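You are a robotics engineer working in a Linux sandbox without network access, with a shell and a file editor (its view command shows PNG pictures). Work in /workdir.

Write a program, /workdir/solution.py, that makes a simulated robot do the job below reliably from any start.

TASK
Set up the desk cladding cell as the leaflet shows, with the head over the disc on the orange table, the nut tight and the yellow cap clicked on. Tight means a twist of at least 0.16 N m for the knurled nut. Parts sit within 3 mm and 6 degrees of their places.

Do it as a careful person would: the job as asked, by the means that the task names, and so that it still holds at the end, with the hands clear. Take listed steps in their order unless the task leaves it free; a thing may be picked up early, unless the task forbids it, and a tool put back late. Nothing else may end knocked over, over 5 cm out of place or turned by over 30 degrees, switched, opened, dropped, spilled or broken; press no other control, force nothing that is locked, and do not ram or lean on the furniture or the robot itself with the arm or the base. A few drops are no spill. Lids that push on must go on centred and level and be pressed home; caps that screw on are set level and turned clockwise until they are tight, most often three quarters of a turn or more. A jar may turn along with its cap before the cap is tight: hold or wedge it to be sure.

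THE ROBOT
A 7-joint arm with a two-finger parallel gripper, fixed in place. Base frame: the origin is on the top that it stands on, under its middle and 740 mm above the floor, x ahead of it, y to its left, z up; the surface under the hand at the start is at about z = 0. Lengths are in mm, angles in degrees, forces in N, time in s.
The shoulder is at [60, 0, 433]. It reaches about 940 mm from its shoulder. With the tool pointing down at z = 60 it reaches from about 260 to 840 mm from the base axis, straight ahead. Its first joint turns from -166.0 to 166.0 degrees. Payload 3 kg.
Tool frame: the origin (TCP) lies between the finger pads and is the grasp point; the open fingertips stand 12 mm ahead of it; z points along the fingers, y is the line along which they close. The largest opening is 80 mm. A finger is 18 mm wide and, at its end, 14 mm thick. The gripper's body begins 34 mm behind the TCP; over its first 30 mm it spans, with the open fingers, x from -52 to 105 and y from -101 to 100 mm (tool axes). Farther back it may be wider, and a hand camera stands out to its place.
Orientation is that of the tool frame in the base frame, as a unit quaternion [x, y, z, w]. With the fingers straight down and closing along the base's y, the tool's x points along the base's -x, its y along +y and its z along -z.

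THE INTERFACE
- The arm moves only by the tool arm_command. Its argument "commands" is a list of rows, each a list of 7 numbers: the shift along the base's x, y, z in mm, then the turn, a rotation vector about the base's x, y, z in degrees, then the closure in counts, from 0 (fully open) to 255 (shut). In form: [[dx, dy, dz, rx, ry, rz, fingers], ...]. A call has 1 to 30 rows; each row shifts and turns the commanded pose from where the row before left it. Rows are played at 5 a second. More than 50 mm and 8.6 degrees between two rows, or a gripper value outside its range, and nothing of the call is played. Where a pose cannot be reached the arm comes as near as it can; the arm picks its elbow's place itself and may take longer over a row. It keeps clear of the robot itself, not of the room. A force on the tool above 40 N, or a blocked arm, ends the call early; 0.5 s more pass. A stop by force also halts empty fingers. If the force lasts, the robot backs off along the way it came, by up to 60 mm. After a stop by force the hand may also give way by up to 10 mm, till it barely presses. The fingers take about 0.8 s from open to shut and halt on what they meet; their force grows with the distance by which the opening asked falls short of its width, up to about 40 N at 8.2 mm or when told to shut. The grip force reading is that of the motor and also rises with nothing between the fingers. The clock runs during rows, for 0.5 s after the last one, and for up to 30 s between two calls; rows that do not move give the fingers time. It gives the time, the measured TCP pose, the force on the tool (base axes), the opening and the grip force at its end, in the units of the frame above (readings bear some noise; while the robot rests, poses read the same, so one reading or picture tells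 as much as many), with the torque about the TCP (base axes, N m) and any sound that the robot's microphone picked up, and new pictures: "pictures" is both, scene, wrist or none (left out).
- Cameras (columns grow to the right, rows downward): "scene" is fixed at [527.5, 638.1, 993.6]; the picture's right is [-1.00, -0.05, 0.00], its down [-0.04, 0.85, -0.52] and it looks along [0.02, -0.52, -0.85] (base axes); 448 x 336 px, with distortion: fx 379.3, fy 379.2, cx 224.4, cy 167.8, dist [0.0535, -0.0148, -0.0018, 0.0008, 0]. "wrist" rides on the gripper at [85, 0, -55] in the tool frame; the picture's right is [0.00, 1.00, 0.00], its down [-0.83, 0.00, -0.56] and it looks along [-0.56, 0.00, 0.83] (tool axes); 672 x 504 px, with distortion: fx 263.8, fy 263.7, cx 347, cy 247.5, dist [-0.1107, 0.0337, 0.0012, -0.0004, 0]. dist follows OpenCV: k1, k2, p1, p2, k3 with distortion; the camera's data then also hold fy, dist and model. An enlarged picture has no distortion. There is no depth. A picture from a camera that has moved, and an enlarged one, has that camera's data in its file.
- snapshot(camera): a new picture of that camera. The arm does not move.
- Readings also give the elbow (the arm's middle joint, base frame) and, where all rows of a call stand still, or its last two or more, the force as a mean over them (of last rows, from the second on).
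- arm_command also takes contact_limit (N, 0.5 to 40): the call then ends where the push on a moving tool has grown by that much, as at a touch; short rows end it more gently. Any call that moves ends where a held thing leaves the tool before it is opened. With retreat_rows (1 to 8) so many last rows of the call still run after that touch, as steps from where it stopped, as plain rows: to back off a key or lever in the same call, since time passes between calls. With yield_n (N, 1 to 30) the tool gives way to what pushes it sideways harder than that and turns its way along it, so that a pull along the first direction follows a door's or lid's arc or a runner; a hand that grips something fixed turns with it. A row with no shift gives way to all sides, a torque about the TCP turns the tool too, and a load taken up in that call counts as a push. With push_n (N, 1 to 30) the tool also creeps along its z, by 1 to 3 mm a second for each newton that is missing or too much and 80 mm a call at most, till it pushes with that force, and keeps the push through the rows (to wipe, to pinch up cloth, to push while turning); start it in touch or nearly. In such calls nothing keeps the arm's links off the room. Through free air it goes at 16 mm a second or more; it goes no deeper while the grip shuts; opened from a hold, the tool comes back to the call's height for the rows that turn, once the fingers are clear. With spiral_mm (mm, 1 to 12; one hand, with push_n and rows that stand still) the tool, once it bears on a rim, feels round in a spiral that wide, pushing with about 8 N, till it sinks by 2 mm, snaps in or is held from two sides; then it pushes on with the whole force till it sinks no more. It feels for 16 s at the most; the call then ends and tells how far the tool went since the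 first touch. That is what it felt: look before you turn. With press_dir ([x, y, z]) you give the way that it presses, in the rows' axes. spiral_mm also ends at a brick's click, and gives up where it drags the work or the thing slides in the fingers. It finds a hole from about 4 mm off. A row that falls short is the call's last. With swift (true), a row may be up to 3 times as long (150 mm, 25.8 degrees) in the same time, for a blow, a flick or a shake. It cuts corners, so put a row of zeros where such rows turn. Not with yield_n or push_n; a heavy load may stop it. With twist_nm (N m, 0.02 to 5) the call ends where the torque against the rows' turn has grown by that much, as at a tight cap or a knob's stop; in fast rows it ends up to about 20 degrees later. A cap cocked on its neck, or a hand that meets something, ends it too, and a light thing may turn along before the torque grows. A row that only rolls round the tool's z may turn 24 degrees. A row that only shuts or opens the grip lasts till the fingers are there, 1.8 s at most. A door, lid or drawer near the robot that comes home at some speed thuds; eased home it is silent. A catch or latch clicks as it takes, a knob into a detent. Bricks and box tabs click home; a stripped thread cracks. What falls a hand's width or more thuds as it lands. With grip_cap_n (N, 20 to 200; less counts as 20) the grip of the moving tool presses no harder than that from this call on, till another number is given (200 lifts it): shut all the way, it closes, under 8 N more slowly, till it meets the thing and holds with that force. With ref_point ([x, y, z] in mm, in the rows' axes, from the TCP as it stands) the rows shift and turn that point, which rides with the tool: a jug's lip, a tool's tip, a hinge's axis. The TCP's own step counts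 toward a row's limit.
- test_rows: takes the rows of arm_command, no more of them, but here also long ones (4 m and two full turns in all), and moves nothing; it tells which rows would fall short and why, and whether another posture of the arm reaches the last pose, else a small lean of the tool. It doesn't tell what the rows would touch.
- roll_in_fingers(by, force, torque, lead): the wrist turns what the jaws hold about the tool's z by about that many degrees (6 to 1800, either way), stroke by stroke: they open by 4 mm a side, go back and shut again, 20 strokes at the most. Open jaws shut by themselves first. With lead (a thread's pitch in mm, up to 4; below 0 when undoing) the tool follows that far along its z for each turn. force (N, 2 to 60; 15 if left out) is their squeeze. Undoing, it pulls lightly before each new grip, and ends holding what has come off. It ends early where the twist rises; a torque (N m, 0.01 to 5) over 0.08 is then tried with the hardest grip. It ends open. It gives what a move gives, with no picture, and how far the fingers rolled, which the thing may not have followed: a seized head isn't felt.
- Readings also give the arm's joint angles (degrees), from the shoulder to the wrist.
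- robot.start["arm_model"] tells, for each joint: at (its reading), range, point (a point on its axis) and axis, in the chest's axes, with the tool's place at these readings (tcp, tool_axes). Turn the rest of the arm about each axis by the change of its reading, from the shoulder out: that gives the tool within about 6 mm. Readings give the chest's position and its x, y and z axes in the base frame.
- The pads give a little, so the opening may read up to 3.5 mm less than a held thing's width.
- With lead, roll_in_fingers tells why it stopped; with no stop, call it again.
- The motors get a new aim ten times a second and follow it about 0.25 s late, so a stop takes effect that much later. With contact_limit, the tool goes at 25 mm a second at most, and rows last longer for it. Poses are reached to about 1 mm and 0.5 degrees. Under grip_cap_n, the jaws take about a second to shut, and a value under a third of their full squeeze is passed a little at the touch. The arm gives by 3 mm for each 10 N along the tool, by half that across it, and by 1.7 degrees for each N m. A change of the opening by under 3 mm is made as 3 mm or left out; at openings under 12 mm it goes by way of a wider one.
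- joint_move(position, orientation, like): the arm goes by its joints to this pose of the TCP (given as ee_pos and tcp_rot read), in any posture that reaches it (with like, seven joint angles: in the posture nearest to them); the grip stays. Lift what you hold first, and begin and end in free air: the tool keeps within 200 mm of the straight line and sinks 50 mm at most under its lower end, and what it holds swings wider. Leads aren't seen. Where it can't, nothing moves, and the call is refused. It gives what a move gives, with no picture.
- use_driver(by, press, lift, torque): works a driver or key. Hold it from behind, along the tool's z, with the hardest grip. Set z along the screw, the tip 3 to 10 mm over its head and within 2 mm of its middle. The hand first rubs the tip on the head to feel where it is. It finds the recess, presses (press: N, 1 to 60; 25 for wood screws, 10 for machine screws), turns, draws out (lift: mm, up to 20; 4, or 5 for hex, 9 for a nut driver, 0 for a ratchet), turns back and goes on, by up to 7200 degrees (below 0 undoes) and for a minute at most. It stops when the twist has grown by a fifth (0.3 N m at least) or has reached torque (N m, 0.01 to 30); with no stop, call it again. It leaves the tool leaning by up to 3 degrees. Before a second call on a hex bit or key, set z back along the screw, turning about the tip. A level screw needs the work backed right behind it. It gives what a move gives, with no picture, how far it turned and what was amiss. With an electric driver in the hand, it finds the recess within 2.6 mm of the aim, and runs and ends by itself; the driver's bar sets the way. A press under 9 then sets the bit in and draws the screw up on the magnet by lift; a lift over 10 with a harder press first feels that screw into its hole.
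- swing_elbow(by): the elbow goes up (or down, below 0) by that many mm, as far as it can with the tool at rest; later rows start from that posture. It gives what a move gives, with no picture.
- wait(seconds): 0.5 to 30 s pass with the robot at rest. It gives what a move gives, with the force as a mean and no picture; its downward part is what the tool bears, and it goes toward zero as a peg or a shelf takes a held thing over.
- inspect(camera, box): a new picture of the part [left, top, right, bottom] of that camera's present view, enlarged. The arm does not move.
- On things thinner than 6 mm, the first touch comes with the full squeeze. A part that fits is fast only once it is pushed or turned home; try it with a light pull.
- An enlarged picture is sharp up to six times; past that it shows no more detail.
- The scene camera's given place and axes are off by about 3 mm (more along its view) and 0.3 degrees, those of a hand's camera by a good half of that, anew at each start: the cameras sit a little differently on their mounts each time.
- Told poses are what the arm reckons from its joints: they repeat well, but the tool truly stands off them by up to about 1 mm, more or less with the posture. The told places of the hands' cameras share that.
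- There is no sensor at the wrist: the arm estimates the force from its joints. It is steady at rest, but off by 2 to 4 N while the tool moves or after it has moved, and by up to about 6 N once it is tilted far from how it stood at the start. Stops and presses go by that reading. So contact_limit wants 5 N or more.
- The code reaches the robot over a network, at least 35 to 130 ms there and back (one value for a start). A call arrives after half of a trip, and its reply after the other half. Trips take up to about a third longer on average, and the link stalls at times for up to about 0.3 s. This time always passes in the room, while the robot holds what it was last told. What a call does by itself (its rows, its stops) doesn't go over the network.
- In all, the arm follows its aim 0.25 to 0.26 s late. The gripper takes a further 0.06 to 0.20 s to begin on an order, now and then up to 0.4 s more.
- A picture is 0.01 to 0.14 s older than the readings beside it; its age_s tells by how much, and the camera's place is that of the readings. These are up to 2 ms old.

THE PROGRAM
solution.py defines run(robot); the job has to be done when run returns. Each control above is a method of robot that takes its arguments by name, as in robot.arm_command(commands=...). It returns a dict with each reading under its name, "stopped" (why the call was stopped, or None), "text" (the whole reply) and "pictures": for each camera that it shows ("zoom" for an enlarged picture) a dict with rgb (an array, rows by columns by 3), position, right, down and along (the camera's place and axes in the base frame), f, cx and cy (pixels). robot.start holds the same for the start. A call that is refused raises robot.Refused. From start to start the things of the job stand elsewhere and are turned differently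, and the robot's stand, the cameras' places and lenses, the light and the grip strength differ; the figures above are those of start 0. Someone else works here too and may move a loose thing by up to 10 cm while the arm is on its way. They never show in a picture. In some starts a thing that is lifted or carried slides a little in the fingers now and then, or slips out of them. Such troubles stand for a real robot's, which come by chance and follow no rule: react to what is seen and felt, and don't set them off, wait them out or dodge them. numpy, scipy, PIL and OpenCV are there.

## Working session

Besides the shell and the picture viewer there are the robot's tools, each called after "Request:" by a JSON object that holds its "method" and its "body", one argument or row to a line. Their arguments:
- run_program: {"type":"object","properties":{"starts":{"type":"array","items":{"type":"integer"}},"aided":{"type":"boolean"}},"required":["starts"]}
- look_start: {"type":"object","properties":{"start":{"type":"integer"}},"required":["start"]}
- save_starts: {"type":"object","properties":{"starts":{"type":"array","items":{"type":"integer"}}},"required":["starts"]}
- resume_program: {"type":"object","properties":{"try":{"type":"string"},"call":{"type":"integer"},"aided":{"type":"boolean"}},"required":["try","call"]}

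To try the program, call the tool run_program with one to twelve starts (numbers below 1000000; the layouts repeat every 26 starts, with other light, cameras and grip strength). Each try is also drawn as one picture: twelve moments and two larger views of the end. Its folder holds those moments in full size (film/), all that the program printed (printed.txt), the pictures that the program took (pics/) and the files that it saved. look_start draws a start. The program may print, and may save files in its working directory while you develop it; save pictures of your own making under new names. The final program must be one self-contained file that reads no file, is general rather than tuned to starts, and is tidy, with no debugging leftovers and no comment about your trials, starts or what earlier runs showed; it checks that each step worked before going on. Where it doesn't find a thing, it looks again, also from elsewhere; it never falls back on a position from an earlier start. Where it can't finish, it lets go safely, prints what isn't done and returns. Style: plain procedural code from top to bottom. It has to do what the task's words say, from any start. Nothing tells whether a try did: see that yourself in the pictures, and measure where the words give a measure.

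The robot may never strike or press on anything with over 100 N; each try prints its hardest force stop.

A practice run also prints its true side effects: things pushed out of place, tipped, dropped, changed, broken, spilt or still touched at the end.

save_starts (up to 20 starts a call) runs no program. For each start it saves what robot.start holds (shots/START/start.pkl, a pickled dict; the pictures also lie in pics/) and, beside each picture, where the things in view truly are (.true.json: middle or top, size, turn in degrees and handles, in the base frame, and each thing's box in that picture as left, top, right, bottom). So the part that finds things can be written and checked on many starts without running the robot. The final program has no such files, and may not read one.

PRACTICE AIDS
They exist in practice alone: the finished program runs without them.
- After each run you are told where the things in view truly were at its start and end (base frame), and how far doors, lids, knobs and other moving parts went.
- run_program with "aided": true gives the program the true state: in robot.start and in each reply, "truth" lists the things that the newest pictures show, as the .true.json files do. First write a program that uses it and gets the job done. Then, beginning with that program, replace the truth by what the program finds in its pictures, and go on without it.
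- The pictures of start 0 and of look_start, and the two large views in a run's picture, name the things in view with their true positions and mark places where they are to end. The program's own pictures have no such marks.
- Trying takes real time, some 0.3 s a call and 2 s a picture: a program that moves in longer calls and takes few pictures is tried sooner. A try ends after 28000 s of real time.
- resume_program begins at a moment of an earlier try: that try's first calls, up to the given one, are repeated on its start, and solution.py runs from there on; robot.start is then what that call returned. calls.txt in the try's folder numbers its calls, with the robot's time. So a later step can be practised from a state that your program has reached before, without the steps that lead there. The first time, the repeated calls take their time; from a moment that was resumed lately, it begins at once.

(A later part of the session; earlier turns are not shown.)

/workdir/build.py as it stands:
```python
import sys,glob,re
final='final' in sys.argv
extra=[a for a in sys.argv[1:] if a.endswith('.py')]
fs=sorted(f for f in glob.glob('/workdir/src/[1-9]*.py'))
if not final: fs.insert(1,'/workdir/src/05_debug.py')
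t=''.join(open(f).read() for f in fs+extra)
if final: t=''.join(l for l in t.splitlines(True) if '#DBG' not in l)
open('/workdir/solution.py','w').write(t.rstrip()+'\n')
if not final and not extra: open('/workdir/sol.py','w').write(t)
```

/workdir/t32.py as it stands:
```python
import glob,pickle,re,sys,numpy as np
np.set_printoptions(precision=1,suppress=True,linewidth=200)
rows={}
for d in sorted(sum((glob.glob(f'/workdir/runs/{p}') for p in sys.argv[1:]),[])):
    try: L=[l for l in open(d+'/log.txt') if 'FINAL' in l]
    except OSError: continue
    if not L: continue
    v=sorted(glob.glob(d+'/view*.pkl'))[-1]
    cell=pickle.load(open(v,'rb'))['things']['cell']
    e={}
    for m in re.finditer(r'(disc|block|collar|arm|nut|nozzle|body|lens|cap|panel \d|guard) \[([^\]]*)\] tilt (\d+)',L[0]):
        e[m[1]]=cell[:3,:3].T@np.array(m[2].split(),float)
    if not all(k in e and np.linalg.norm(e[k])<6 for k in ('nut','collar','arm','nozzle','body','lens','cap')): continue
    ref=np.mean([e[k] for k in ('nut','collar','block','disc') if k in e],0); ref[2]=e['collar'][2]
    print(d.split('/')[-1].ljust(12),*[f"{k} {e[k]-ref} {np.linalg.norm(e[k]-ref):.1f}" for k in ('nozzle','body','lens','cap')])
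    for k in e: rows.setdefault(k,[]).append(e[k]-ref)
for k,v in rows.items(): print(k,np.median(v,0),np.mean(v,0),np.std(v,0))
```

Request:
{"method": "run_program", "body": {
  "starts": [131,132,133,134,135,136,137,138,139,140,141,142]
}}

```text
start 131: the program ran to its end; ended at 999 s after 452 calls; force stops 0; side effects: none; picture: runs/043_start131/film.png
truly, at the start (base frame, mm): workpiece disc middle [106.0, 526.0, 9.0], turned 58.0 degrees; small die block middle [166.0, 404.0, 12.0], turned -18.0 degrees; height collar middle [271.0, 735.0, 11.0], turned -81.0 degrees; head arm middle [259.0, 460.0, 11.0], turned -162.0 degrees; powder nozzle middle [462.0, 307.0, 43.0], turned 43.0 degrees; head body middle [476.0, 436.0, 24.0], turned -37.0 degrees; lens barrel middle [380.0, 694.0, 22.0], turned -90.0 degrees; green screen panel middle [325.0, -33.0, 69.0], turned 0.0 degrees; green screen panel middle [325.0, -89.0, 69.0], turned 0.0 degrees; green screen panel middle [325.0, 23.0, 69.0], turned 0.0 degrees; gold spatter guard middle [325.0, 79.0, 32.0], turned 0.0 degrees; knurled nut middle [339.0, 474.0, 8.0], turned 155.0 degrees; yellow dust cap middle [305.0, 619.0, 8.0], turned -91.0 degrees
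truly, at the end (base frame, mm): workpiece disc middle [288.0, 288.0, 47.0], turned -33.0 degrees; small die block middle [288.0, 208.0, 50.0], turned -90.0 degrees; height collar middle [368.0, 288.0, 111.0], turned 122.0 degrees; head arm middle [328.0, 288.0, 132.0], turned -90.0 degrees; powder nozzle middle [289.0, 288.0, 111.0], turned 160.0 degrees; head body middle [288.0, 289.0, 168.0], turned -37.0 degrees; lens barrel middle [287.0, 289.0, 204.0], turned 1.0 degrees; green screen panel middle [408.0, 251.0, 71.0], turned -90.0 degrees; green screen panel middle [310.0, 145.0, 71.0], turned 0.0 degrees; green screen panel middle [311.0, 355.0, 71.0], turned 0.0 degrees; gold spatter guard middle [212.0, 249.0, 34.0], turned -90.0 degrees; knurled nut middle [368.0, 288.0, 152.0], turned -138.0 degrees; yellow dust cap middle [287.0, 289.0, 226.0], turned -111.0 degrees
The cell is set up.

start 132: the program ran to its end; ended at 1101 s after 514 calls; force stops 0; side effects: none; picture: runs/043_start132/film.png
truly, at the start (base frame, mm): workpiece disc middle [402.0, -166.0, 9.0], turned -6.0 degrees; small die block middle [574.0, -287.0, 12.0], turned 97.0 degrees; height collar middle [693.0, -389.0, 11.0], turned -151.0 degrees; head arm middle [692.0, -130.0, 11.0], turned 156.0 degrees; powder nozzle middle [498.0, -250.0, 43.0], turned 4.0 degrees; head body middle [565.0, -487.0, 24.0], turned -104.0 degrees; lens barrel middle [437.0, -319.0, 22.0], turned -7.0 degrees; green screen panel middle [-33.0, -325.0, 69.0], turned -90.0 degrees; green screen panel middle [-89.0, -325.0, 69.0], turned -90.0 degrees; green screen panel middle [23.0, -325.0, 69.0], turned -90.0 degrees; gold spatter guard middle [79.0, -325.0, 32.0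], turned -90.0 degrees; knurled nut middle [648.0, -251.0, 8.0], turned 144.0 degrees; yellow dust cap middle [550.0, -158.0, 8.0], turned 143.0 degrees
truly, at the end (base frame, mm): workpiece disc middle [288.0, -289.0, 47.0], turned 39.0 degrees; small die block middle [208.0, -288.0, 50.0], turned 180.0 degrees; height collar middle [288.0, -368.0, 111.0], turned -43.0 degrees; head arm middle [288.0, -328.0, 132.0], turned 180.0 degrees; powder nozzle middle [288.0, -289.0, 111.0], turned 66.0 degrees; head body middle [288.0, -288.0, 168.0], turned 75.0 degrees; lens barrel middle [288.0, -287.0, 204.0], turned 69.0 degrees; green screen panel middle [249.0, -408.0, 71.0], turned 180.0 degrees; green screen panel middle [145.0, -311.0, 71.0], turned -90.0 degrees; green screen panel middle [355.0, -310.0, 71.0], turned -90.0 degrees; gold spatter guard middle [251.0, -212.0, 34.0], turned -180.0 degrees; knurled nut middle [288.0, -368.0, 152.0], turned 15.0 degrees; yellow dust cap middle [288.0, -287.0, 226.0], turned -162.0 degrees
The cell is set up.

start 133: the program ran to its end; ended at 979 s after 452 calls; force stops 0; side effects: none; picture: runs/043_start133/film.png
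truly, at the start (base frame, mm): workpiece disc middle [555.0, -174.0, 9.0], turned -176.0 degrees; small die block middle [667.0, -84.0, 12.0], turned -57.0 degrees; height collar middle [731.0, -162.0, 11.0], turned -32.0 degrees; head arm middle [428.0, -120.0, 11.0], turned -93.0 degrees; powder nozzle middle [539.0, -283.0, 43.0], turned -115.0 degrees; head body middle [328.0, -430.0, 24.0], turned 70.0 degrees; lens barrel middle [867.0, -267.0, 22.0], turned -162.0 degrees; green screen panel middle [117.0, -275.0, 69.0], turned -90.0 degrees; green screen panel middle [61.0, -275.0, 69.0], turned -90.0 degrees; green screen panel middle [173.0, -275.0, 69.0], turned -90.0 degrees; gold spatter guard middle [229.0, -275.0, 32.0], turned -90.0 degrees; knurled nut middle [717.0, -251.0, 8.0], turned -90.0 degrees; yellow dust cap middle [653.0, -233.0, 8.0], turned 71.0 degrees
truly, at the end (base frame, mm): workpiece disc middle [438.0, -238.0, 47.0], turned -98.0 degrees; small die block middle [358.0, -238.0, 50.0], turned 0.0 degrees; height collar middle [438.0, -318.0, 111.0], turned 96.0 degrees; head arm middle [438.0, -278.0, 132.0], turned 180.0 degrees; powder nozzle middle [438.0, -239.0, 111.0], turned -8.0 degrees; head body middle [437.0, -237.0, 168.0], turned -135.0 degrees; lens barrel middle [437.0, -236.0, 204.0], turned -13.0 degrees; green screen panel middle [399.0, -358.0, 71.0], turned 180.0 degrees; green screen panel middle [295.0, -261.0, 71.0], turned -90.0 degrees; green screen panel middle [505.0, -261.0, 71.0], turned -90.0 degrees; gold spatter guard middle [400.0, -162.0, 34.0], turned -180.0 degrees; knurled nut middle [438.0, -318.0, 152.0], turned 45.0 degrees; yellow dust cap middle [437.0, -236.0, 226.0], turned -129.0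 degrees
The cell is set up.

start 134: the program ran to its end; ended at 1311 s after 584 calls; force stops 0; side effects: none; picture: runs/043_start134/film.png
truly, at the start (base frame, mm): workpiece disc middle [305.0, 498.0, 9.0], turned 34.0 degrees; small die block middle [477.0, 367.0, 12.0], turned 119.0 degrees; height collar middle [125.0, 364.0, 11.0], turned 143.0 degrees; head arm middle [282.0, 659.0, 11.0], turned 4.0 degrees; powder nozzle middle [359.0, 629.0, 13.0], turned -149.0 degrees; head body middle [38.0, 522.0, 24.0], turned -136.0 degrees; lens barrel middle [192.0, 567.0, 22.0], turned 162.0 degrees; green screen panel middle [325.0, 67.0, 69.0], turned 0.0 degrees; green screen panel middle [325.0, 11.0, 69.0], turned 0.0 degrees; green screen panel middle [325.0, 123.0, 69.0], turned 0.0 degrees; gold spatter guard middle [325.0, 179.0, 32.0], turned 0.0 degrees; knurled nut middle [471.0, 550.0, 8.0], turned -153.0 degrees; yellow dust cap middle [137.0, 635.0, 8.0], turned 147.0 degrees
truly, at the end (base frame, mm): workpiece disc middle [289.0, 388.0, 47.0], turned 145.0 degrees; small die block middle [288.0, 308.0, 50.0], turned 90.0 degrees; height collar middle [368.0, 389.0, 111.0], turned -102.0 degrees; head arm middle [328.0, 388.0, 132.0], turned -90.0 degrees; powder nozzle middle [289.0, 388.0, 111.0], turned 149.0 degrees; head body middle [288.0, 387.0, 168.0], turned -61.0 degrees; lens barrel middle [287.0, 387.0, 204.0], turned -48.0 degrees; green screen panel middle [408.0, 351.0, 71.0], turned -90.0 degrees; green screen panel middle [310.0, 245.0, 71.0], turned 0.0 degrees; green screen panel middle [311.0, 455.0, 71.0], turned 0.0 degrees; gold spatter guard middle [212.0, 350.0, 34.0], turned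 -90.0 degrees; knurled nut middle [368.0, 388.0, 152.0], turned 41.0 degrees; yellow dust cap middle [287.0, 387.0, 226.0], turned 176.0 degrees
The cell is set up.

start 135: the program ran to its end; ended at 1056 s after 474 calls; force stops 0; side effects: none; picture: runs/043_start135/film.png
truly, at the start (base frame, mm): workpiece disc middle [349.0, 721.0, 9.0], turned 84.0 degrees; small die block middle [251.0, 421.0, 12.0], turned 82.0 degrees; height collar middle [419.0, 654.0, 11.0], turned 0.0 degrees; head arm middle [284.0, 589.0, 11.0], turned 90.0 degrees; powder nozzle middle [303.0, 426.0, 28.0], turned 82.0 degrees; head body middle [86.0, 432.0, 24.0], turned 47.0 degrees; lens barrel middle [523.0, 287.0, 22.0], turned 135.0 degrees; green screen panel middle [325.0, -33.0, 69.0], turned 0.0 degrees; green screen panel middle [325.0, -89.0, 69.0], turned 0.0 degrees; green screen panel middle [325.0, 23.0, 69.0], turned 0.0 degrees; gold spatter guard middle [325.0, 79.0, 32.0], turned 0.0 degrees; knurled nut middle [159.0, 408.0, 8.0], turned -88.0 degrees; yellow dust cap middle [266.0, 528.0, 8.0], turned -77.0 degrees
truly, at the end (base frame, mm): workpiece disc middle [288.0, 287.0, 47.0], turned -123.0 degrees; small die block middle [288.0, 208.0, 50.0], turned 90.0 degrees; height collar middle [368.0, 288.0, 111.0], turned -43.0 degrees; head arm middle [328.0, 288.0, 132.0], turned -90.0 degrees; powder nozzle middle [289.0, 288.0, 112.0], turned -91.0 degrees; head body middle [288.0, 288.0, 168.0], turned 116.0 degrees; lens barrel middle [288.0, 288.0, 204.0], turned -65.0 degrees; green screen panel middle [408.0, 251.0, 71.0], turned -90.0 degrees; green screen panel middle [310.0, 145.0, 71.0], turned 0.0 degrees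; green screen panel middle [310.0, 355.0, 71.0], turned 0.0 degrees; gold spatter guard middle [212.0, 251.0, 34.0], turned -90.0 degrees; knurled nut middle [368.0, 288.0, 152.0], turned -137.0 degrees; yellow dust cap middle [287.0, 288.0, 226.0], turned 42.0 degrees
The cell is set up.

start 136: the program ran to its end; ended at 1068 s after 496 calls; force stops 0; side effects: none; picture: runs/043_start136/film.png
truly, at the start (base frame, mm): workpiece disc middle [670.0, 390.0, 9.0], turned -69.0 degrees; small die block middle [747.0, 307.0, 12.0], turned -121.0 degrees; height collar middle [330.0, 83.0, 11.0], turned -53.0 degrees; head arm middle [664.0, -21.0, 11.0], turned 144.0 degrees; powder nozzle middle [537.0, 261.0, 43.0], turned 109.0 degrees; head body middle [554.0, -137.0, 24.0], turned -102.0 degrees; lens barrel middle [620.0, 155.0, 22.0], turned 166.0 degrees; green screen panel middle [313.0, -147.0, 69.0], turned -45.0 degrees; green screen panel middle [273.0, -187.0, 69.0], turned -45.0 degrees; green screen panel middle [352.0, -107.0, 69.0], turned -45.0 degrees; gold spatter guard middle [392.0, -68.0, 32.0], turned -45.0 degrees; knurled nut middle [572.0, 194.0, 8.0], turned 10.0 degrees; yellow dust cap middle [713.0, 249.0, 8.0], turned -38.0 degrees
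truly, at the end (base frame, mm): workpiece disc middle [513.0, 107.0, 47.0], turned -113.0 degrees; small die block middle [457.0, 50.0, 50.0], turned -135.0 degrees; height collar middle [570.0, 49.0, 111.0], turned 40.0 degrees; head arm middle [542.0, 78.0, 132.0], turned -135.0 degrees; powder nozzle middle [514.0, 105.0, 111.0], turned 121.0 degrees; head body middle [513.0, 106.0, 168.0], turned -24.0 degrees; lens barrel middle [512.0, 106.0, 204.0], turned 124.0 degrees; green screen panel middle [571.0, -5.0, 71.0], turned -135.0 degrees; green screen panel middle [428.0, -11.0, 71.0], turned -45.0 degrees; green screen panel middle [577.0, 137.0, 71.0], turned -45.0 degrees; gold spatter guard middle [433.0, 133.0, 34.0], turned -135.0 degrees; knurled nut middle [570.0, 50.0, 152.0], turned 25.0 degrees; yellow dust cap middle [512.0, 107.0, 226.0], turned -48.0 degrees
The cell is set up.

start 137: the program ran to its end; ended at 974 s after 457 calls; force stops 0; side effects: none; picture: runs/043_start137/film.png
truly, at the start (base frame, mm): workpiece disc middle [395.0, 308.0, 9.0], turned -160.0 degrees; small die block middle [285.0, 51.0, 12.0], turned -67.0 degrees; height collar middle [271.0, 240.0, 11.0], turned 69.0 degrees; head arm middle [39.0, 431.0, 11.0], turned -105.0 degrees; powder nozzle middle [120.0, 273.0, 43.0], turned -131.0 degrees; head body middle [406.0, 138.0, 24.0], turned 43.0 degrees; lens barrel middle [369.0, 467.0, 22.0], turned 67.0 degrees; green screen panel middle [833.0, 325.0, 69.0], turned 90.0 degrees; green screen panel middle [889.0, 325.0, 69.0], turned 90.0 degrees; green screen panel middle [777.0, 325.0, 69.0], turned 90.0 degrees; gold spatter guard middle [721.0, 325.0, 32.0], turned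 90.0 degrees; knurled nut middle [194.0, 307.0, 8.0], turned -24.0 degrees; yellow dust cap middle [144.0, 438.0, 8.0], turned 173.0 degrees; leaflet middle [282.0, 626.0, 133.0], turned 3.0 degrees
truly, at the end (base frame, mm): workpiece disc middle [512.0, 289.0, 47.0], turned -18.0 degrees; small die block middle [592.0, 288.0, 50.0], turned 0.0 degrees; head arm middle [512.0, 328.0, 132.0], turned 0.0 degrees; powder nozzle middle [512.0, 289.0, 111.0], turned -158.0 degrees; head body middle [512.0, 289.0, 168.0], turned 82.0 degrees; lens barrel middle [513.0, 288.0, 204.0], turned -125.0 degrees; green screen panel middle [551.0, 408.0, 71.0], turned -180.0 degrees; green screen panel middle [655.0, 310.0, 71.0], turned 90.0 degrees; green screen panel middle [445.0, 310.0, 71.0], turned -90.0 degrees; gold spatter guard middle [551.0, 212.0, 34.0], turned 180.0 degrees; knurled nut middle [512.0, 368.0, 152.0], turned 158.0 degrees; yellow dust cap middle [513.0, 288.0, 226.0], turned 149.0 degrees
The cell is set up.

start 138: the program ran to its end; ended at 1428 s after 639 calls; force stops 0; side effects: none; picture: runs/043_start138/film.png
truly, at the start (base frame, mm): workpiece disc middle [655.0, 485.0, 9.0], turned 45.0 degrees; small die block middle [644.0, 303.0, 12.0], turned 6.0 degrees; height collar middle [422.0, 330.0, 11.0], turned 133.0 degrees; head arm middle [737.0, 245.0, 11.0], turned -42.0 degrees; powder nozzle middle [672.0, 46.0, 43.0], turned -137.0 degrees; head body middle [824.0, 154.0, 24.0], turned 68.0 degrees; lens barrel middle [411.0, 222.0, 22.0], turned -129.0 degrees; green screen panel middle [348.0, -112.0, 69.0], turned -45.0 degrees; green screen panel middle [308.0, -151.0, 69.0], turned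 -45.0 degrees; green screen panel middle [388.0, -72.0, 69.0], turned -45.0 degrees; gold spatter guard middle [427.0, -32.0, 32.0], turned -45.0 degrees; knurled nut middle [628.0, 9.0, 8.0], turned 49.0 degrees; yellow dust cap middle [483.0, 301.0, 8.0], turned 97.0 degrees
truly, at the end (base frame, mm): workpiece disc middle [548.0, 142.0, 47.0], turned 12.0 degrees; small die block middle [492.0, 85.0, 50.0], turned 45.0 degrees; height collar middle [605.0, 85.0, 111.0], turned 93.0 degrees; head arm middle [577.0, 113.0, 132.0], turned -135.0 degrees; powder nozzle middle [549.0, 141.0, 111.0], turned 30.0 degrees; head body middle [548.0, 142.0, 168.0], turned 156.0 degrees; lens barrel middle [548.0, 143.0, 204.0], turned 140.0 degrees; green screen panel middle [606.0, 29.0, 71.0], turned -135.0 degrees; green screen panel middle [463.0, 26.0, 71.0], turned -45.0 degrees; green screen panel middle [612.0, 174.0, 71.0], turned -45.0 degrees; gold spatter guard middle [467.0, 168.0, 34.0], turned -135.0 degrees; knurled nut middle [605.0, 85.0, 152.0], turned 92.0 degrees; yellow dust cap middle [547.0, 144.0, 226.0], turned 76.0 degrees
The cell is set up.

start 139: the program ran to its end; ended at 1322 s after 584 calls; force stops 1, the hardest at 40 N; side effects: none; picture: runs/043_start139/film.png
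truly, at the start (base frame, mm): workpiece disc middle [247.0, 453.0, 9.0], turned -1.0 degrees; small die block middle [71.0, 638.0, 12.0], turned 1.0 degrees; height collar middle [414.0, 254.0, 11.0], turned -125.0 degrees; head arm middle [300.0, 765.0, 11.0], turned 132.0 degrees; powder nozzle middle [146.0, 407.0, 43.0], turned -18.0 degrees; head body middle [426.0, 547.0, 24.0], turned 28.0 degrees; lens barrel middle [141.0, 642.0, 22.0], turned -53.0 degrees; green screen panel middle [275.0, 17.0, 69.0], turned 0.0 degrees; green screen panel middle [275.0, -39.0, 69.0], turned 0.0 degrees; green screen panel middle [275.0, 73.0, 69.0], turned 0.0 degrees; gold spatter guard middle [275.0, 129.0, 32.0], turned 0.0 degrees; knurled nut middle [196.0, 571.0, 8.0], turned -72.0 degrees; yellow dust cap middle [107.0, 401.0, 8.0], turned -48.0 degrees
truly, at the end (base frame, mm): workpiece disc middle [238.0, 338.0, 47.0], turned 67.0 degrees; small die block middle [238.0, 258.0, 50.0], turned 90.0 degrees; height collar middle [318.0, 338.0, 111.0], turned -129.0 degrees; head arm middle [278.0, 338.0, 132.0], turned -90.0 degrees; powder nozzle middle [239.0, 338.0, 111.0], turned 45.0 degrees; head body middle [238.0, 338.0, 168.0], turned 170.0 degrees; lens barrel middle [238.0, 338.0, 204.0], turned 151.0 degrees; green screen panel middle [358.0, 301.0, 71.0], turned -90.0 degrees; green screen panel middle [260.0, 195.0, 71.0], turned 0.0 degrees; green screen panel middle [259.0, 405.0, 71.0], turned 180.0 degrees; gold spatter guard middle [162.0, 300.0, 34.0], turned -90.0 degrees; knurled nut middle [318.0, 338.0, 152.0], turned 104.0 degrees; yellow dust cap middle [237.0, 338.0, 226.0], turned 28.0 degrees
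The cell is set up.

start 140: the program ran to its end; ended at 1216 s after 588 calls; force stops 0; side effects: none; picture: runs/043_start140/film.png
truly, at the start (base frame, mm): workpiece disc middle [396.0, 471.0, 9.0], turned -131.0 degrees; small die block middle [568.0, 486.0, 12.0], turned -95.0 degrees; height collar middle [142.0, 379.0, 11.0], turned 36.0 degrees; head arm middle [266.0, 313.0, 11.0], turned 69.0 degrees; powder nozzle middle [392.0, 180.0, 43.0], turned -88.0 degrees; head body middle [68.0, 337.0, 24.0], turned 100.0 degrees; lens barrel middle [478.0, 142.0, 22.0], turned -113.0 degrees; green screen panel middle [833.0, 325.0, 69.0], turned 90.0 degrees; green screen panel middle [889.0, 325.0, 69.0], turned 90.0 degrees; green screen panel middle [777.0, 325.0, 69.0], turned 90.0 degrees; gold spatter guard middle [721.0, 325.0, 32.0], turned 90.0 degrees; knurled nut middle [389.0, 76.0, 8.0], turned 69.0 degrees; yellow dust cap middle [253.0, 234.0, 8.0], turned -37.0 degrees
truly, at the end (base frame, mm): workpiece disc middle [512.0, 288.0, 47.0], turned 169.0 degrees; small die block middle [591.0, 288.0, 50.0], turned -180.0 degrees; height collar middle [512.0, 368.0, 111.0], turned -142.0 degrees; head arm middle [512.0, 328.0, 132.0], turned 0.0 degrees; powder nozzle middle [511.0, 289.0, 111.0], turned -70.0 degrees; head body middle [511.0, 288.0, 168.0], turned 95.0 degrees; lens barrel middle [510.0, 288.0, 204.0], turned -144.0 degrees; green screen panel middle [551.0, 408.0, 71.0], turned -180.0 degrees; green screen panel middle [655.0, 310.0, 71.0], turned 90.0 degrees; green screen panel middle [445.0, 309.0, 71.0], turned -90.0 degrees; gold spatter guard middle [551.0, 213.0, 34.0], turned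 0.0 degrees; knurled nut middle [512.0, 368.0, 152.0], turned 159.0 degrees; yellow dust cap middle [510.0, 287.0, 226.0], turned -101.0 degrees
The cell is set up.

start 141: the program ran to its end; ended at 905 s after 430 calls; force stops 0; side effects: none; picture: runs/043_start141/film.png
truly, at the start (base frame, mm): workpiece disc middle [750.0, 309.0, 9.0], turned -146.0 degrees; small die block middle [420.0, 329.0, 12.0], turned -114.0 degrees; height collar middle [553.0, -98.0, 11.0], turned 15.0 degrees; head arm middle [628.0, 151.0, 11.0], turned -28.0 degrees; powder nozzle middle [738.0, 51.0, 43.0], turned -19.0 degrees; head body middle [528.0, 92.0, 24.0], turned -33.0 degrees; lens barrel middle [778.0, 181.0, 22.0], turned -77.0 degrees; green screen panel middle [207.0, -253.0, 69.0], turned -45.0 degrees; green screen panel middle [167.0, -293.0, 69.0], turned -45.0 degrees; green screen panel middle [246.0, -213.0, 69.0], turned -45.0 degrees; gold spatter guard middle [286.0, -174.0, 32.0], turned -45.0 degrees; knurled nut middle [548.0, 174.0, 8.0], turned 14.0 degrees; yellow dust cap middle [432.0, 251.0, 8.0], turned -21.0 degrees
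truly, at the end (base frame, mm): workpiece disc middle [407.0, 0.0, 47.0], turned 109.0 degrees; small die block middle [351.0, -56.0, 50.0], turned -135.0 degrees; height collar middle [464.0, -56.0, 111.0], turned 146.0 degrees; head arm middle [435.0, -28.0, 132.0], turned -135.0 degrees; powder nozzle middle [408.0, -1.0, 111.0], turned -37.0 degrees; head body middle [406.0, 0.0, 168.0], turned -21.0 degrees; lens barrel middle [406.0, 1.0, 204.0], turned -60.0 degrees; green screen panel middle [465.0, -112.0, 71.0], turned -135.0 degrees; green screen panel middle [323.0, -117.0, 71.0], turned -45.0 degrees; green screen panel middle [471.0, 32.0, 71.0], turned -45.0 degrees; gold spatter guard middle [326.0, 26.0, 34.0], turned -135.0 degrees; knurled nut middle [464.0, -56.0, 152.0], turned -22.0 degrees; yellow dust cap middle [405.0, 1.0, 226.0], turned 14.0 degrees
The cell is set up.

start 142: the program ran to its end; ended at 1054 s after 512 calls; force stops 0; side effects: none; picture: runs/043_start142/film.png
truly, at the start (base frame, mm): workpiece disc middle [402.0, 328.0, 9.0], turned 147.0 degrees; small die block middle [589.0, 442.0, 12.0], turned 34.0 degrees; height collar middle [611.0, 2.0, 11.0], turned 18.0 degrees; head arm middle [703.0, 297.0, 11.0], turned -44.0 degrees; powder nozzle middle [737.0, 154.0, 43.0], turned 131.0 degrees; head body middle [688.0, 497.0, 24.0], turned 110.0 degrees; lens barrel middle [564.0, 190.0, 22.0], turned -102.0 degrees; green screen panel middle [277.0, -112.0, 69.0], turned -45.0 degrees; green screen panel middle [238.0, -151.0, 69.0], turned -45.0 degrees; green screen panel middle [317.0, -72.0, 69.0], turned -45.0 degrees; gold spatter guard middle [356.0, -32.0, 32.0], turned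 -45.0 degrees; knurled nut middle [785.0, 369.0, 8.0], turned 98.0 degrees; yellow dust cap middle [560.0, 325.0, 8.0], turned -160.0 degrees
truly, at the end (base frame, mm): workpiece disc middle [479.0, 142.0, 47.0], turned 15.0 degrees; small die block middle [421.0, 85.0, 50.0], turned 45.0 degrees; height collar middle [534.0, 85.0, 111.0], turned 148.0 degrees; head arm middle [506.0, 113.0, 132.0], turned -135.0 degrees; powder nozzle middle [478.0, 141.0, 111.0], turned 103.0 degrees; head body middle [476.0, 142.0, 168.0], turned -113.0 degrees; lens barrel middle [475.0, 142.0, 204.0], turned 64.0 degrees; green screen panel middle [535.0, 29.0, 71.0], turned -135.0 degrees; green screen panel middle [393.0, 25.0, 71.0], turned -45.0 degrees; green screen panel middle [540.0, 174.0, 71.0], turned 135.0 degrees; gold spatter guard middle [397.0, 168.0, 34.0], turned -135.0 degrees; knurled nut middle [535.0, 85.0, 152.0], turned -39.0 degrees; yellow dust cap middle [475.0, 143.0, 226.0], turned -94.0 degrees
The cell is set up.
```

```bash
cd /workdir && python3 t32.py '032_*' '036_*' '029_*' | cut -c1-200; ls runs/043_start142 | head -20
```

```text
029_start31  nozzle [ 1.3 -1.2 -2. ] 2.7 body [ 0.3 -1.1 -2. ] 2.3 lens [ 0.3 -1.  -2. ] 2.3 cap [-0.7 -1.2 -1. ] 1.7
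029_start46  nozzle [ 1.   0.4 -2. ] 2.3 body [ 0.   0.5 -2. ] 2.1 lens [-1.   0.5 -2. ] 2.3 cap [-1.   0.4 -1. ] 1.5
029_start47  nozzle [ 0.8  1.1 -2. ] 2.4 body [-0.2  1.1 -2. ] 2.3 lens [-1.2  1.1 -2. ] 2.6 cap [-2.2  1.  -1. ] 2.6
029_start50  nozzle [ 0.7  1.2 -2. ] 2.4 body [-0.7  1.3 -2. ] 2.5 lens [-0.7  1.3 -2. ] 2.5 cap [-1.4  0.5 -1. ] 1.8
029_start52  nozzle [ 1.1 -0.2 -2. ] 2.3 body [-0.3 -0.  -2. ] 2.0 lens [-1.  -0.7 -2. ] 2.3 cap [-1.  -0.9 -1. ] 1.6
029_start54  nozzle [ 1.2 -0.1 -2. ] 2.3 body [ 0.2  0.  -2. ] 2.0 lens [-0.8 -1.  -2. ] 2.4 cap [-0.8 -1.1 -1. ] 1.7
029_start61  nozzle [ 0.8 -0.3 -2. ] 2.2 body [-0.2 -0.1 -2. ] 2.0 lens [-0.2 -0.1 -2. ] 2.0 cap [-1.2 -0.2 -1. ] 1.6
032_start100 nozzle [ 1.1 -1.5 -2. ] 2.7 body [ 0.1 -1.4 -2. ] 2.4 lens [-0.9 -1.3 -2. ] 2.6 cap [-0.9 -1.4 -1. ] 2.0
032_start101 nozzle [ 0.2  0.2 -2. ] 2.0 body [ 0.1  0.3 -2. ] 2.0 lens [ 0.2  0.4 -2. ] 2.0 cap [-1.2  0.2 -1. ] 1.6
032_start102 nozzle [ 0.7 -0.4 -2. ] 2.1 body [ 0.6 -0.3 -2. ] 2.1 lens [-0.1 -0.9 -2. ] 2.2 cap [-0.8 -0.4 -1. ] 1.3
032_start103 nozzle [ 0.6 -0.1 -2. ] 2.1 body [-0.2 -0.8 -2. ] 2.2 lens [-0.9 -0.1 -2. ] 2.2 cap [-2.2 -0.1 -1. ] 2.4
032_start104 nozzle [ 0.6 -0.3 -2. ] 2.1 body [-0.9 -0.2 -2. ] 2.2 lens [-1.6  0.5 -2. ] 2.6 cap [-1.5  0.4 -1. ] 1.9
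032_start105 nozzle [ 1. -0. -2.] 2.2 body [ 0.   0.1 -2. ] 2.0 lens [ 0.   0.2 -2. ] 2.0 cap [-1.  -0.1 -1. ] 1.4
032_start106 nozzle [ 1.  -1.1 -2. ] 2.5 body [-0. -1. -2.] 2.2 lens [-0. -1. -2.] 2.2 cap [-1.  -1.1 -1. ] 1.8
032_start107 nozzle [ 1.1  1.2 -2. ] 2.6 body [ 0.1  1.3 -2. ] 2.4 lens [-0.9  0.3 -2. ] 2.2 cap [-1.9  0.2 -1. ] 2.1
032_start108 nozzle [ 1.  1. -2.] 2.4 body [ 0.   1.1 -2. ] 2.3 lens [ 0.   1.1 -2. ] 2.3 cap [-1.  1. -1.] 1.7
032_start109 nozzle [ 1.   1.2 -2. ] 2.5 body [ 0.   1.3 -2. ] 2.4 lens [-1.   1.3 -2. ] 2.6 cap [-1.   1.2 -1. ] 1.8
032_start110 nozzle [ 0.4  0.1 -2. ] 2.0 body [ 0.5  0.2 -2. ] 2.1 lens [-1.   0.3 -2. ] 2.3 cap [-1.   0.1 -1. ] 1.4
032_start111 nozzle [ 0.8 -1.2 -2. ] 2.5 body [-0.2 -1.1 -2. ] 2.3 lens [-0.2 -2.1 -2. ] 2.9 cap [-1.2 -2.2 -1. ] 2.7
036_start114 nozzle [ 1.2 -1.1 -2. ] 2.6 body [ 0.2 -1.  -2. ] 2.2 lens [ 0.2 -2.  -2. ] 2.8 cap [-0.8 -2.1 -1. ] 2.5
036_start118 nozzle [ 1. -0. -2.] 2.2 body [ 0.3 -0.6 -2. ] 2.1 lens [-0.4 -1.3 -2. ] 2.4 cap [-1.1 -0.7 -1. ] 1.7
036_start121 nozzle [ 1.1  1.  -1. ] 1.8 body [ 0.1  0.1 -1. ] 1.0 lens [ 0.1  1.1 -2. ] 2.3 cap [-0.9  1.  -1. ] 1.7
036_start123 nozzle [ 1. -0. -2.] 2.2 body [ 0.  -0.9 -2. ] 2.2 lens [-1.   0.1 -2. ] 2.2 cap [-1.  0. -1.] 1.4
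036_start124 nozzle [ 1.1 -0.9 -2. ] 2.4 body [ 0.1 -1.8 -2. ] 2.7 lens [-0.9 -1.8 -2. ] 2.8 cap [-1.9 -1.9 -1. ] 2.9
036_start125 nozzle [ 0.7 -1.1 -2. ] 2.4 body [-1.3 -0.  -2. ] 2.4 lens [-2.3 -0.  -2. ] 3.0 cap [-2.3 -0.1 -1. ] 2.5
036_start127 nozzle [ 0.   0.4 -2. ] 2.0 body [-0.6 -0.2 -2. ] 2.1 lens [-0.7 -0.2 -2. ] 2.1 cap [-1.4  0.4 -1. ] 1.8
036_start128 nozzle [ 0.9 -0.1 -2. ] 2.2 body [-0.5 -0.  -2. ] 2.1 lens [-1.2  0.7 -2. ] 2.4 cap [-1.2  0.6 -1. ] 1.7
036_start129 nozzle [ 1.4  0.8 -1. ] 1.9 body [-0.1  0.8 -1. ] 1.3 lens [-1.5  0.9 -2. ] 2.7 cap [-2.2  1.5 -1. ] 2.8
036_start130 nozzle [ 0.6  0.6 -2. ] 2.2 body [-0.1  0.  -2. ] 2.0 lens [-0.8  0.7 -2. ] 2.3 cap [-1.5 -0.1 -1. ] 1.8
disc [ 0.  0. -0.] [ 0.1  0.1 -0. ] [0.4 0.4 0. ]
block [ 0. -0. -0.] [ 0. -0. -0.] [0.3 0.2 0. ]
collar [ 0.  -0.1  0. ] [-0.  -0.1  0. ] [0.4 0.3 0. ]
arm [ 0. -0. -1.] [-0.1 -0.  -1. ] [0.3 0.3 0. ]
nut [-0.1  0.   0.5] [-0.1 -0.   0.5] [0.2 0.2 0. ]
nozzle [ 1. -0. -2.] [ 0.9 -0.  -1.9] [0.3 0.8 0.3]
body [ 0. -0. -2.] [-0.1 -0.1 -1.9] [0.4 0.8 0.3]
lens [-0.8  0.1 -2. ] [-0.7 -0.1 -2. ] [0.6 1.  0. ]
cap [-1.1 -0.1 -1. ] [-1.3 -0.2 -1. ] [0.5 1.  0. ]
panel 1 [ 0.1 -0.   0.5] [ 0.2 -0.   0.5] [0.8 0.3 0. ]
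panel 2 [ 0.  -0.1  0.5] [-0.2 -0.3  0.5] [0.8 0.8 0. ]
panel 3 [0.3 0.  0.5] [3.6 3.7 0.5] [17.9 19.4  0. ]
guard [ 0.  -0.3 -0. ] [12.7 -8.  -1.7] [49.9 46.   6.4]
calls.txt
film
film.png
log.txt
pics
printed.txt
solution.py
things.pkl
view001.pkl
view002.pkl
view003.pkl
view004.pkl
view005.pkl
view006.pkl
view007.pkl
view008.pkl
view009.pkl
view010.pkl
view011.pkl
view012.pkl
```

```bash
cd /workdir && python3 lg.py '043_start142' 'plan|host|held|steer|short|seated|part|TROUBLE' | awk '/plan nozzle/{f=1} /plan panel 1/{f=0} f' | cut -c1-220
```

```text
493 plan nozzle to arm final cost 0.04 0.0 0.04 grip [0. 0. 85.] leans [0 2] askew [0 1] drop 0.0
499 part nozzle share 0.64 0.65 moved [1.08 0.27 -0.63] [0.06 -0.3 0.]
501 part nozzle share 0.65 0.65 moved [-0.08 -0.06 0.28] [0.01 0.03 0.]
508 host arm share 0.86 moved [-0.31 0.7 0.34] [0.27 0.11 -0.54]
508 held nozzle share 0.64 1 moved [0. -0.07 -0.22] [0.16 0.07 -0.] first 0.64 0.64 unseen
511 host arm share 0.81 moved [0.64 -1.19 0.08] [-0.88 -0.47 -0.06]
511 held nozzle share 0.63 4 moved [0.14 -0.02 -0.11] [-0.01 -0.07 0.] first 0.63 0.54 unseen
515 steer [-0.11 -0.19 0.16] [0.03 -0.52 0.]
527 short [0.01 0.19 0.24] [-0.1 1.4 -2.4]
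527 short [0.01 0.19 0.24] [-0.1 1.4 -2.4]
527 short [0.01 0.19 0.24] [-0.1 1.4 -2.4]
527 short [0.01 0.19 0.24] [-0.1 1.4 -2.4]
531 part nozzle share 0.61 0.64 moved [1.99 -0.87 -1.85] [-0.53 -0.49 -0.01]
531 seated nozzle 2.17 0.72 unseen
531 plan body to nozzle final cost 0.46 0.23 0.22 grip [0. 0. 36.] leans [10 10] askew [0 -1] drop 0.0
539 part body share 0.76 0.77 moved [0.48 0.05 -0.36] [0.63 -0.45 -0.02]
542 part body share 0.7 0.65 moved [0.05 -0.17 0.25] [0.03 0.02 -0.02]
552 host nozzle share 0.44 moved [-1.92 0.49 0.43] [0.06 0.28 -0.01]
552 held body share 0.66 4 moved [0.37 -0. -0.41] [-0. 0.41 0.] first 0.66 0.34 unseen
556 host nozzle share 0.49 moved [-0.29 -0.04 0.08] [0.25 -0.98 0.01]
556 held body share 0.69 1 moved [0.23 0.02 -0.28] [0.02 0.78 -0.] first 0.69 0.7 unseen
559 steer [-0.89 0.64 -0.1] [0.25 -0.81 0.]
562 short [0.08 0.08 2.4] [2.5 -0.8 0.]
562 short [0.08 0.08 2.4] [2.5 -0.8 0.]
562 short [0.08 0.08 2.4] [2.5 -0.8 0.]
562 short [0.08 0.08 2.4] [2.5 -0.8 0.]
566 part body share 0.71 0.72 moved [-1.04 -0.97 0.76] [-0.71 -0.1 -0.02]
566 seated body 1.71 0.72 unseen
566 plan lens to body final cost 0.82 0.59 0.23 grip [0. 0. 27.] leans [10 10] askew [0 1] drop 0.0
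574 part lens share 0.65 0.66 moved [0.45 -0.1 -0.12] [0.12 0.5 -0.05]
576 part lens share 0.77 0.76 moved [0.47 0.34 0.56] [-0.28 -0.57 0.01]
589 host body share 0.68 moved [-0.35 -0.08 -0.11] [-0.18 -1.11 0.06]
589 held lens share 0.53 4 moved [0.3 -0.01 -0.44] [0.12 -0.59 -0.02] first 0.53 0.42 unseen
593 host body share 0.67 moved [0.33 -0.12 -0.12] [-0.86 -1.24 0.04]
593 held lens share 0.57 4 moved [-0.02 0.02 -0.1] [-0.03 -0.42 0.] first 0.57 0.42 unseen
597 steer [-0.49 -0.12 -0.42] [-0.39 -0.28 0.]
600 short [0.52 0.39 1.82] [1. 1.1 2.3]
600 short [0.52 0.39 1.82] [1. 1.1 2.3]
600 short [0.52 0.39 1.82] [1. 1.1 2.3]
600 short [0.52 0.39 1.82] [1. 1.1 2.3]
604 part lens share 0.78 0.8 moved [-0.55 -0.16 0.71] [-0.59 -0.8 0.01]
604 seated lens 0.79 1.0 unseen
604 plan cap to lens final cost 1.22 0.0 1.22 grip [0. 0. 11.5] leans [0 1] askew [0 1] drop 0.0
613 part cap share 0.93 0.95 moved [0.99 0.11 -0.04] [-0.02 -0.44 0.]
615 part cap share 0.92 0.92 moved [0.03 -0.12 -0.06] [-0.04 -0.14 -0.]
622 host lens share 0.77 moved [0.08 0.15 0.03] [-0.52 -0.35 -0.02]
622 held cap share 0.79 1 moved [0.27 0.07 -0.1] [-0.01 0.19 0.] first 0.79 0.72 unseen
625 host lens share 0.76 moved [0.14 -0.15 0.06] [-0.88 -0.87 0.]
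625 held cap share 0.79 1 moved [0.24 0.03 -0.15] [-0.01 0.12 0.] first 0.79 0.73 unseen
629 steer [0.76 -0.1 -0.14] [-0.61 0.06 0.]
631 short [0.44 0.3 -0.86] [0.9 -2.1 0.4]
631 short [0.44 0.3 -0.86] [0.9 -2.1 0.4]
631 short [0.44 0.3 -0.86] [0.9 -2.1 0.4]
631 short [0.44 0.3 -0.86] [0.9 -2.1 0.4]
636 seated cap 0.0 0.0 unseen
```

```bash
cd /workdir && cat res.py; grep -n -E "plan cap|view" runs/043_start142/log.txt | awk '/plan cap/{print prev; print; exit} {prev=$0}'; python3 lg.py '043_start142' -v 600:640 | cut -c1-200; sed -n 1,3p runs/043_start142/calls.txt; awk '$0 ~ /60[0-9]\./' runs/043_start142/calls.txt | cut -c1-150 | head
```

```text
# usage: res.py RUN VIEW 'code' : builds solution.py that goes on from the state saved with that view
import sys,pickle,base64,subprocess,re,os,textwrap,numpy as np
run,k,code=sys.argv[1],int(sys.argv[2]),sys.argv[3]
d=pickle.load(open(f'runs/{run}/view{k:03d}.pkl','rb')); d.pop('view')
st=pickle.load(open(f"shots/{int(run.split('start')[1])%26}/start.pkl",'rb')); st={a:b for a,b in st.items() if a!='truth'}
for p in st['pictures'].values(): p['rgb']=np.asarray(p['rgb']).shape
scene=None
for j in range(k,0,-1):
    v=pickle.load(open(f'runs/{run}/view{j:03d}.pkl','rb'))['view']
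    if v.get('slack'): scene=v['T']; break
if os.path.exists(f'tmp/{run}_scene.npy'): scene=np.load(f'tmp/{run}_scene.npy')
def plain(x):
    return {a:plain(b) for a,b in x.items()} if isinstance(x,dict) else [plain(a) for a in x] if isinstance(x,(list,tuple)) else x.tolist() if hasattr(x,'tolist') else x
open('tmp/extra.py','w').write(f'''

def run(robot):
    TOUR = []
    d, st, scene = {plain(d)!r}, {plain(st)!r}, {plain(scene)!r}
    for p in st["pictures"].values(): p["rgb"] = np.zeros(p["rgb"], np.uint8)
    begin(SimpleNamespace(start=st)); S.robot = robot; note(robot.wait(seconds=0.5)); S.aim = S.tool
    S.closure = closure_for(S.opening); S.cameras["scene"].T = np.array(scene)
    S.things = {{k: np.array(T) for k, T in d["things"].items()}}; S.cell = S.things["cell"]; S.tour = TOUR; S.mount_error = np.array(d["mount_error"])
    S.seated = {{k: next(o for o in list(SEATS.values()) + IN_RACK + [IN_TUBE] if o.host == s[0] and np.allclose(o.at, s[1])) for k, s in d["seated"].items()}}
    globals()["repeat_tour"] = tour_of_desk
    try:
{textwrap.indent(code,' '*8)}
    except Trouble as trouble:
        print("Gave up:", trouble)
    withdraw()
    dbg_final()
''')
subprocess.run(['python3','build.py','tmp/extra.py'])
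t=None
for l in open(f'runs/{run}/log.txt'):
    if re.search(rf'\bview {k}$',l.strip()): t=int(re.match(r'\[(\d+)s',l)[1])
print([l.strip() for l in open(f'runs/{run}/calls.txt') if re.match(r'\d+ [\d.]+ s',l) and abs(float(l.split()[1])-t)<1.2])
544:[604s 797r]       view 88
548:[604s 812r] plan cap to lens final cost 1.22 0.0 1.22 grip [ 0.   0.  11.5] leans [0, 1] askew [0, 1] drop 0.0
== 043_start142
600 . [476.1 141.8 213.0] F [1.0 1.1 2.3] op 34.8 36.8 q [19 6 1 154 8 10 -17] stopped in row 10: TOUCH
600 short [0.52 0.39 1.82] [1. 1.1 2.3]
600 short [0.52 0.39 1.82] [1. 1.1 2.3]
600 short [0.52 0.39 1.82] [1. 1.1 2.3]
600 short [0.52 0.39 1.82] [1. 1.1 2.3]
601 . [476.1 141.8 213.0] F [1.2 1.0 2.0] op 34.8 36.7 q [19 6 1 154 8 10 -17]
602 . [475.8 140.8 213.4] F [0.5 0.3 2.2] op 34.8 36.8 q [18 6 1 155 8 10 -18]
603 . [475.7 139.8 213.2] F [1.8 0.5 -0.3] op 46.8 0.0 q [18 6 1 154 9 11 -18]
604 . [475.6 139.2 272.5] F [1.7 -0.7 0.8] op 46.8 0.1 q [18 -5 1 154 6 22 -16]
604 view 88
604 cocked -0.01 [-0.1 -0.09 0.01]
604 part lens share 0.78 0.8 moved [-0.55 -0.16 0.71] [-0.59 -0.8 0.01]
604 seated lens 0.79 1.0 unseen
604 plan cap to lens final cost 1.22 0.0 1.22 grip [0. 0. 11.5] leans [0 1] askew [0 1] drop 0.0
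610 . [475.8 139.3 272.4] F [1.7 -0.7 0.8] op 29.9 0.0 q [18 -5 1 154 6 22 -16]
610 travel 0 0 to [558.7 325.21 84.39] q [33. 43. -0. 113. -0. 24. 55.]
613 . [558.7 325.3 84.1] F [1.1 0.1 1.3] op 29.9 0.1 q [33 43 0 113 0 25 55]
613 view 89
613 cocked 0.0 [-0.03 -0.15 -0.]
613 part cap share 0.93 0.95 moved [0.99 0.11 -0.04] [-0.02 -0.44 0.]
613 mark cap 0.0 False
615 . [560.1 325.6 44.4] F [0.5 1.2 0.7] op 29.9 0.0 q [33 49 0 110 0 21 55]
615 view 90
615 cocked -0.0 [-0.01 -0.02 -0.]
615 part cap share 0.92 0.92 moved [0.03 -0.12 -0.06] [-0.04 -0.14 -0.]
615 mark cap 0.0 False
617 . [559.4 325.7 14.5] F [0.6 -1.2 0.9] op 29.9 0.0 q [34 53 -1 108 0 19 55]
618 . [559.5 325.5 14.4] F [0.5 -1.2 0.8] op 18.2 36.2 q [34 53 -1 108 0 19 55]
618 grip cap 19 18.2 [0.5 -1.2 0.8]
620 . [559.1 325.4 53.9] F [-0.5 2.2 -1.0] op 18.2 37.0 q [34 47 -1 111 0 21 55]
620 travel 0 0 to [474.8 141.5 291.02] q [19. -5. -0. 149. -1. 36. -24.]
622 . [474.9 141.5 291.5] F [0.7 0.4 0.0] op 18.2 37.0 q [19 -6 0 149 -1 36 -24]
622 view 91
622 view 92
622 host lens share 0.77 moved [0.08 0.15 0.03] [-0.52 -0.35 -0.02]
622 register lens 0.55 [-0.44 -0.08 0.44] [0.55 0.55 0.29 0.22]
622 held cap share 0.79 1 moved [0.27 0.07 -0.1] [-0.01 0.19 0.] first 0.79 0.72 unseen
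625 . [475.8 142.4 252.9] F [0.7 0.7 -0.1] op 18.2 37.2 q [19 0 0 149 1 30 -26]
625 view 93
625 view 94
625 host lens share 0.76 moved [0.14 -0.15 0.06] [-0.88 -0.87 0.]
625 register lens 0.55 [-0.36 -0.04 0.35] [0.55 0.54 0.3 0.21]
625 held cap share 0.79 1 moved [0.24 0.03 -0.15] [-0.01 0.12 0.] first 0.79 0.73 unseen
627 . [475.7 142.3 249.2] F [-0.1 0.0 1.1] op 18.2 37.0 q [19 1 0 149 1 30 -26]
628 . [475.8 141.4 246.1] F [-0.5 0.4 0.7] op 18.2 36.9 q [19 1 0 149 1 29 -26]
629 . [474.6 142.0 243.5] F [2.1 -1.1 0.3] op 18.2 37.0 q [19 2 0 150 1 28 -26]
629 steer [0.76 -0.1 -0.14] [-0.61 0.06 0.]
631 . [475.8 142.2 234.0] F [0.9 -2.1 0.4] op 18.2 37.3 q [19 3 0 149 1 27 -26]
631 short [0.44 0.3 -0.86] [0.9 -2.1 0.4]
631 short [0.44 0.3 -0.86] [0.9 -2.1 0.4]
631 short [0.44 0.3 -0.86] [0.9 -2.1 0.4]
631 short [0.44 0.3 -0.86] [0.9 -2.1 0.4]
632 . [476.1 142.6 233.5] F [-0.3 0.5 5.3] op 18.2 37.1 q [19 3 0 149 1 27 -26]
633 . [476.2 142.5 232.5] F [-3.2 1.7 9.5] op 18.2 37.1 q [19 4 0 149 1 26 -26] heard: snap
634 . [476.1 142.5 233.1] F [-1.3 -0.9 2.5] op 18.2 37.0 q [19 4 0 149 1 27 -26]
635 . [475.2 142.7 233.0] F [-0.2 -0.3 -0.7] op 30.2 0.0 q [19 3 0 149 1 27 -26]
636 . [475.8 142.5 292.9] F [0.0 -0.7 1.4] op 30.2 0.0 q [19 -6 0 148 1 37 -26]
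636 seated cap 0.0 0.0 unseen
636 plan panel 1 to plate final cost 3.53 0.39 0.34 grip [70. 0. 107.] leans [10 10] askew [0 0] drop 0.0
1 1.7 s joint_move
2 3.4 s joint_move
3 3.4 s snapshot
276 600.1 s arm_command
277 600.8 s arm_command
278 601.6 s arm_command
279 602.8 s arm_command
280 604.3 s arm_command
281 604.4 s inspect
```

```bash
cd /workdir && python3 lg.py '043_*' 'TROUBLE|push|drag|refused|found' | cut -c1-200
```

```text
== 043_start131
140 TROUBLE the collar is not where it was
== 043_start132
140 TROUBLE the collar is not where it was
848 TROUBLE the panel 3 does not sit right
942 TROUBLE the guard slipped in the fingers
1006 TROUBLE the guard does not go in
== 043_start133
== 043_start134
77 found nozzle [358.53 630. 13.5] unseen
442 push nozzle [410.67 620.16 33.43] [308.29 647.59 33.43] ('tight' 'wide') [165. 100. 51.07 90. -0.12 12.59 -0.75 0. 19.58] [0.28 0.14]
468 TROUBLE the arm stopped 40 mm short: stopped in row 4: TOUCH
544 found nozzle [321.02 644.16 13.67] unseen
602 TROUBLE the nozzle is not where it was
652 found nozzle [130.22 491.64 13.81] unseen
695 TROUBLE the nozzle slipped in the fingers
774 found nozzle [200.53 760.12 13.62] unseen
== 043_start135
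68 found nozzle [304.17 426.25 29.16] unseen
102 found cap [265.81 528.28 8.04] unseen
167 refused 3 [40. 44. 8. 107. 25. 64. 26.] [46. 36. 1. 108. 83. 56. -136.] it found no way there; nothing moved
== 043_start136
842 TROUBLE the guard slipped in the fingers
== 043_start137
== 043_start138
76 found nozzle [670.93 46.13 43.46] unseen
205 push nozzle [677.25 39.75 58.74] [722.55 47.73 58.74] ('tight' 'wide') [10. 40. 13.99 90. -0.26 -19. -21.67 78. 26.32] [0.46 0.33]
237 TROUBLE the arm stopped 18 mm short: stopped in row 2: TOUCH
300 found nozzle [691.51 50.66 43.05] unseen
300 push nozzle [717. 89.73 58.82] [672.2 -6.34 58.82] ('tight' 'wide') [245. 100. 15.33 270. -5.51 19.38 15.01 0. 41.41] [0.15 0.24]
405 found nozzle [654.6 -26.18 43.08] unseen
471 TROUBLE the nozzle is not where it was
529 found nozzle [533.75 431.97 13.37] unseen
1000 TROUBLE the lens is not where it was
== 043_start139
487 TROUBLE the body is not where it was
531 TROUBLE the body slipped in the fingers
568 found body [175.57 662.54 21.84] unseen
670 TROUBLE the lens lies a little differently
849 TROUBLE the panel 2 slipped in the fingers
879 TROUBLE the arm stopped 9 mm short: stopped in row 4: TOUCH
910 TROUBLE the arm stopped 13 mm short: stopped in row 4: TOUCH
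943 TROUBLE the arm stopped 2 mm short: stopped in row 4: TOUCH
961 TROUBLE the panel 2 has slid in the fingers
== 043_start140
78 TROUBLE the disc has slid in the fingers
624 TROUBLE the panel 1 does not go in
671 TROUBLE the panel 1 does not sit right
818 TROUBLE the guard slipped in the fingers
850 found guard [754.21 326.06 19.58] unseen
850 drag guard [754.21 326.06 33.58] [8.72 -99.62 0.] lean 0.0 0.0
884 TROUBLE the arm stopped 4 mm short: None
895 found guard [755.97 227.96 18.28] unseen
895 drag guard [755.97 227.96 32.28] [-0. -100. 0.] lean 0.0 0.03
942 found guard [757.31 154.06 12.83] unseen
1028 refused 3 [4. 70. 16. 50. 29. 57. -97.] [-3. 62. 22. 74. 43. 48. 66.] it found no way there; nothing moved
== 043_start141
== 043_start142
894 TROUBLE the panel 3 does not sit right
```

Request:
{"method": "save_starts", "body": {
  "starts": [142,133,140,141]
}}

```text
shots/142: start.pkl, pics/000_scene.true.json, pics/000_wrist.true.json
shots/133: start.pkl, pics/000_scene.true.json, pics/000_wrist.true.json
shots/140: start.pkl, pics/000_scene.true.json, pics/000_wrist.true.json
shots/141: start.pkl, pics/000_scene.true.json, pics/000_wrist.true.json
```

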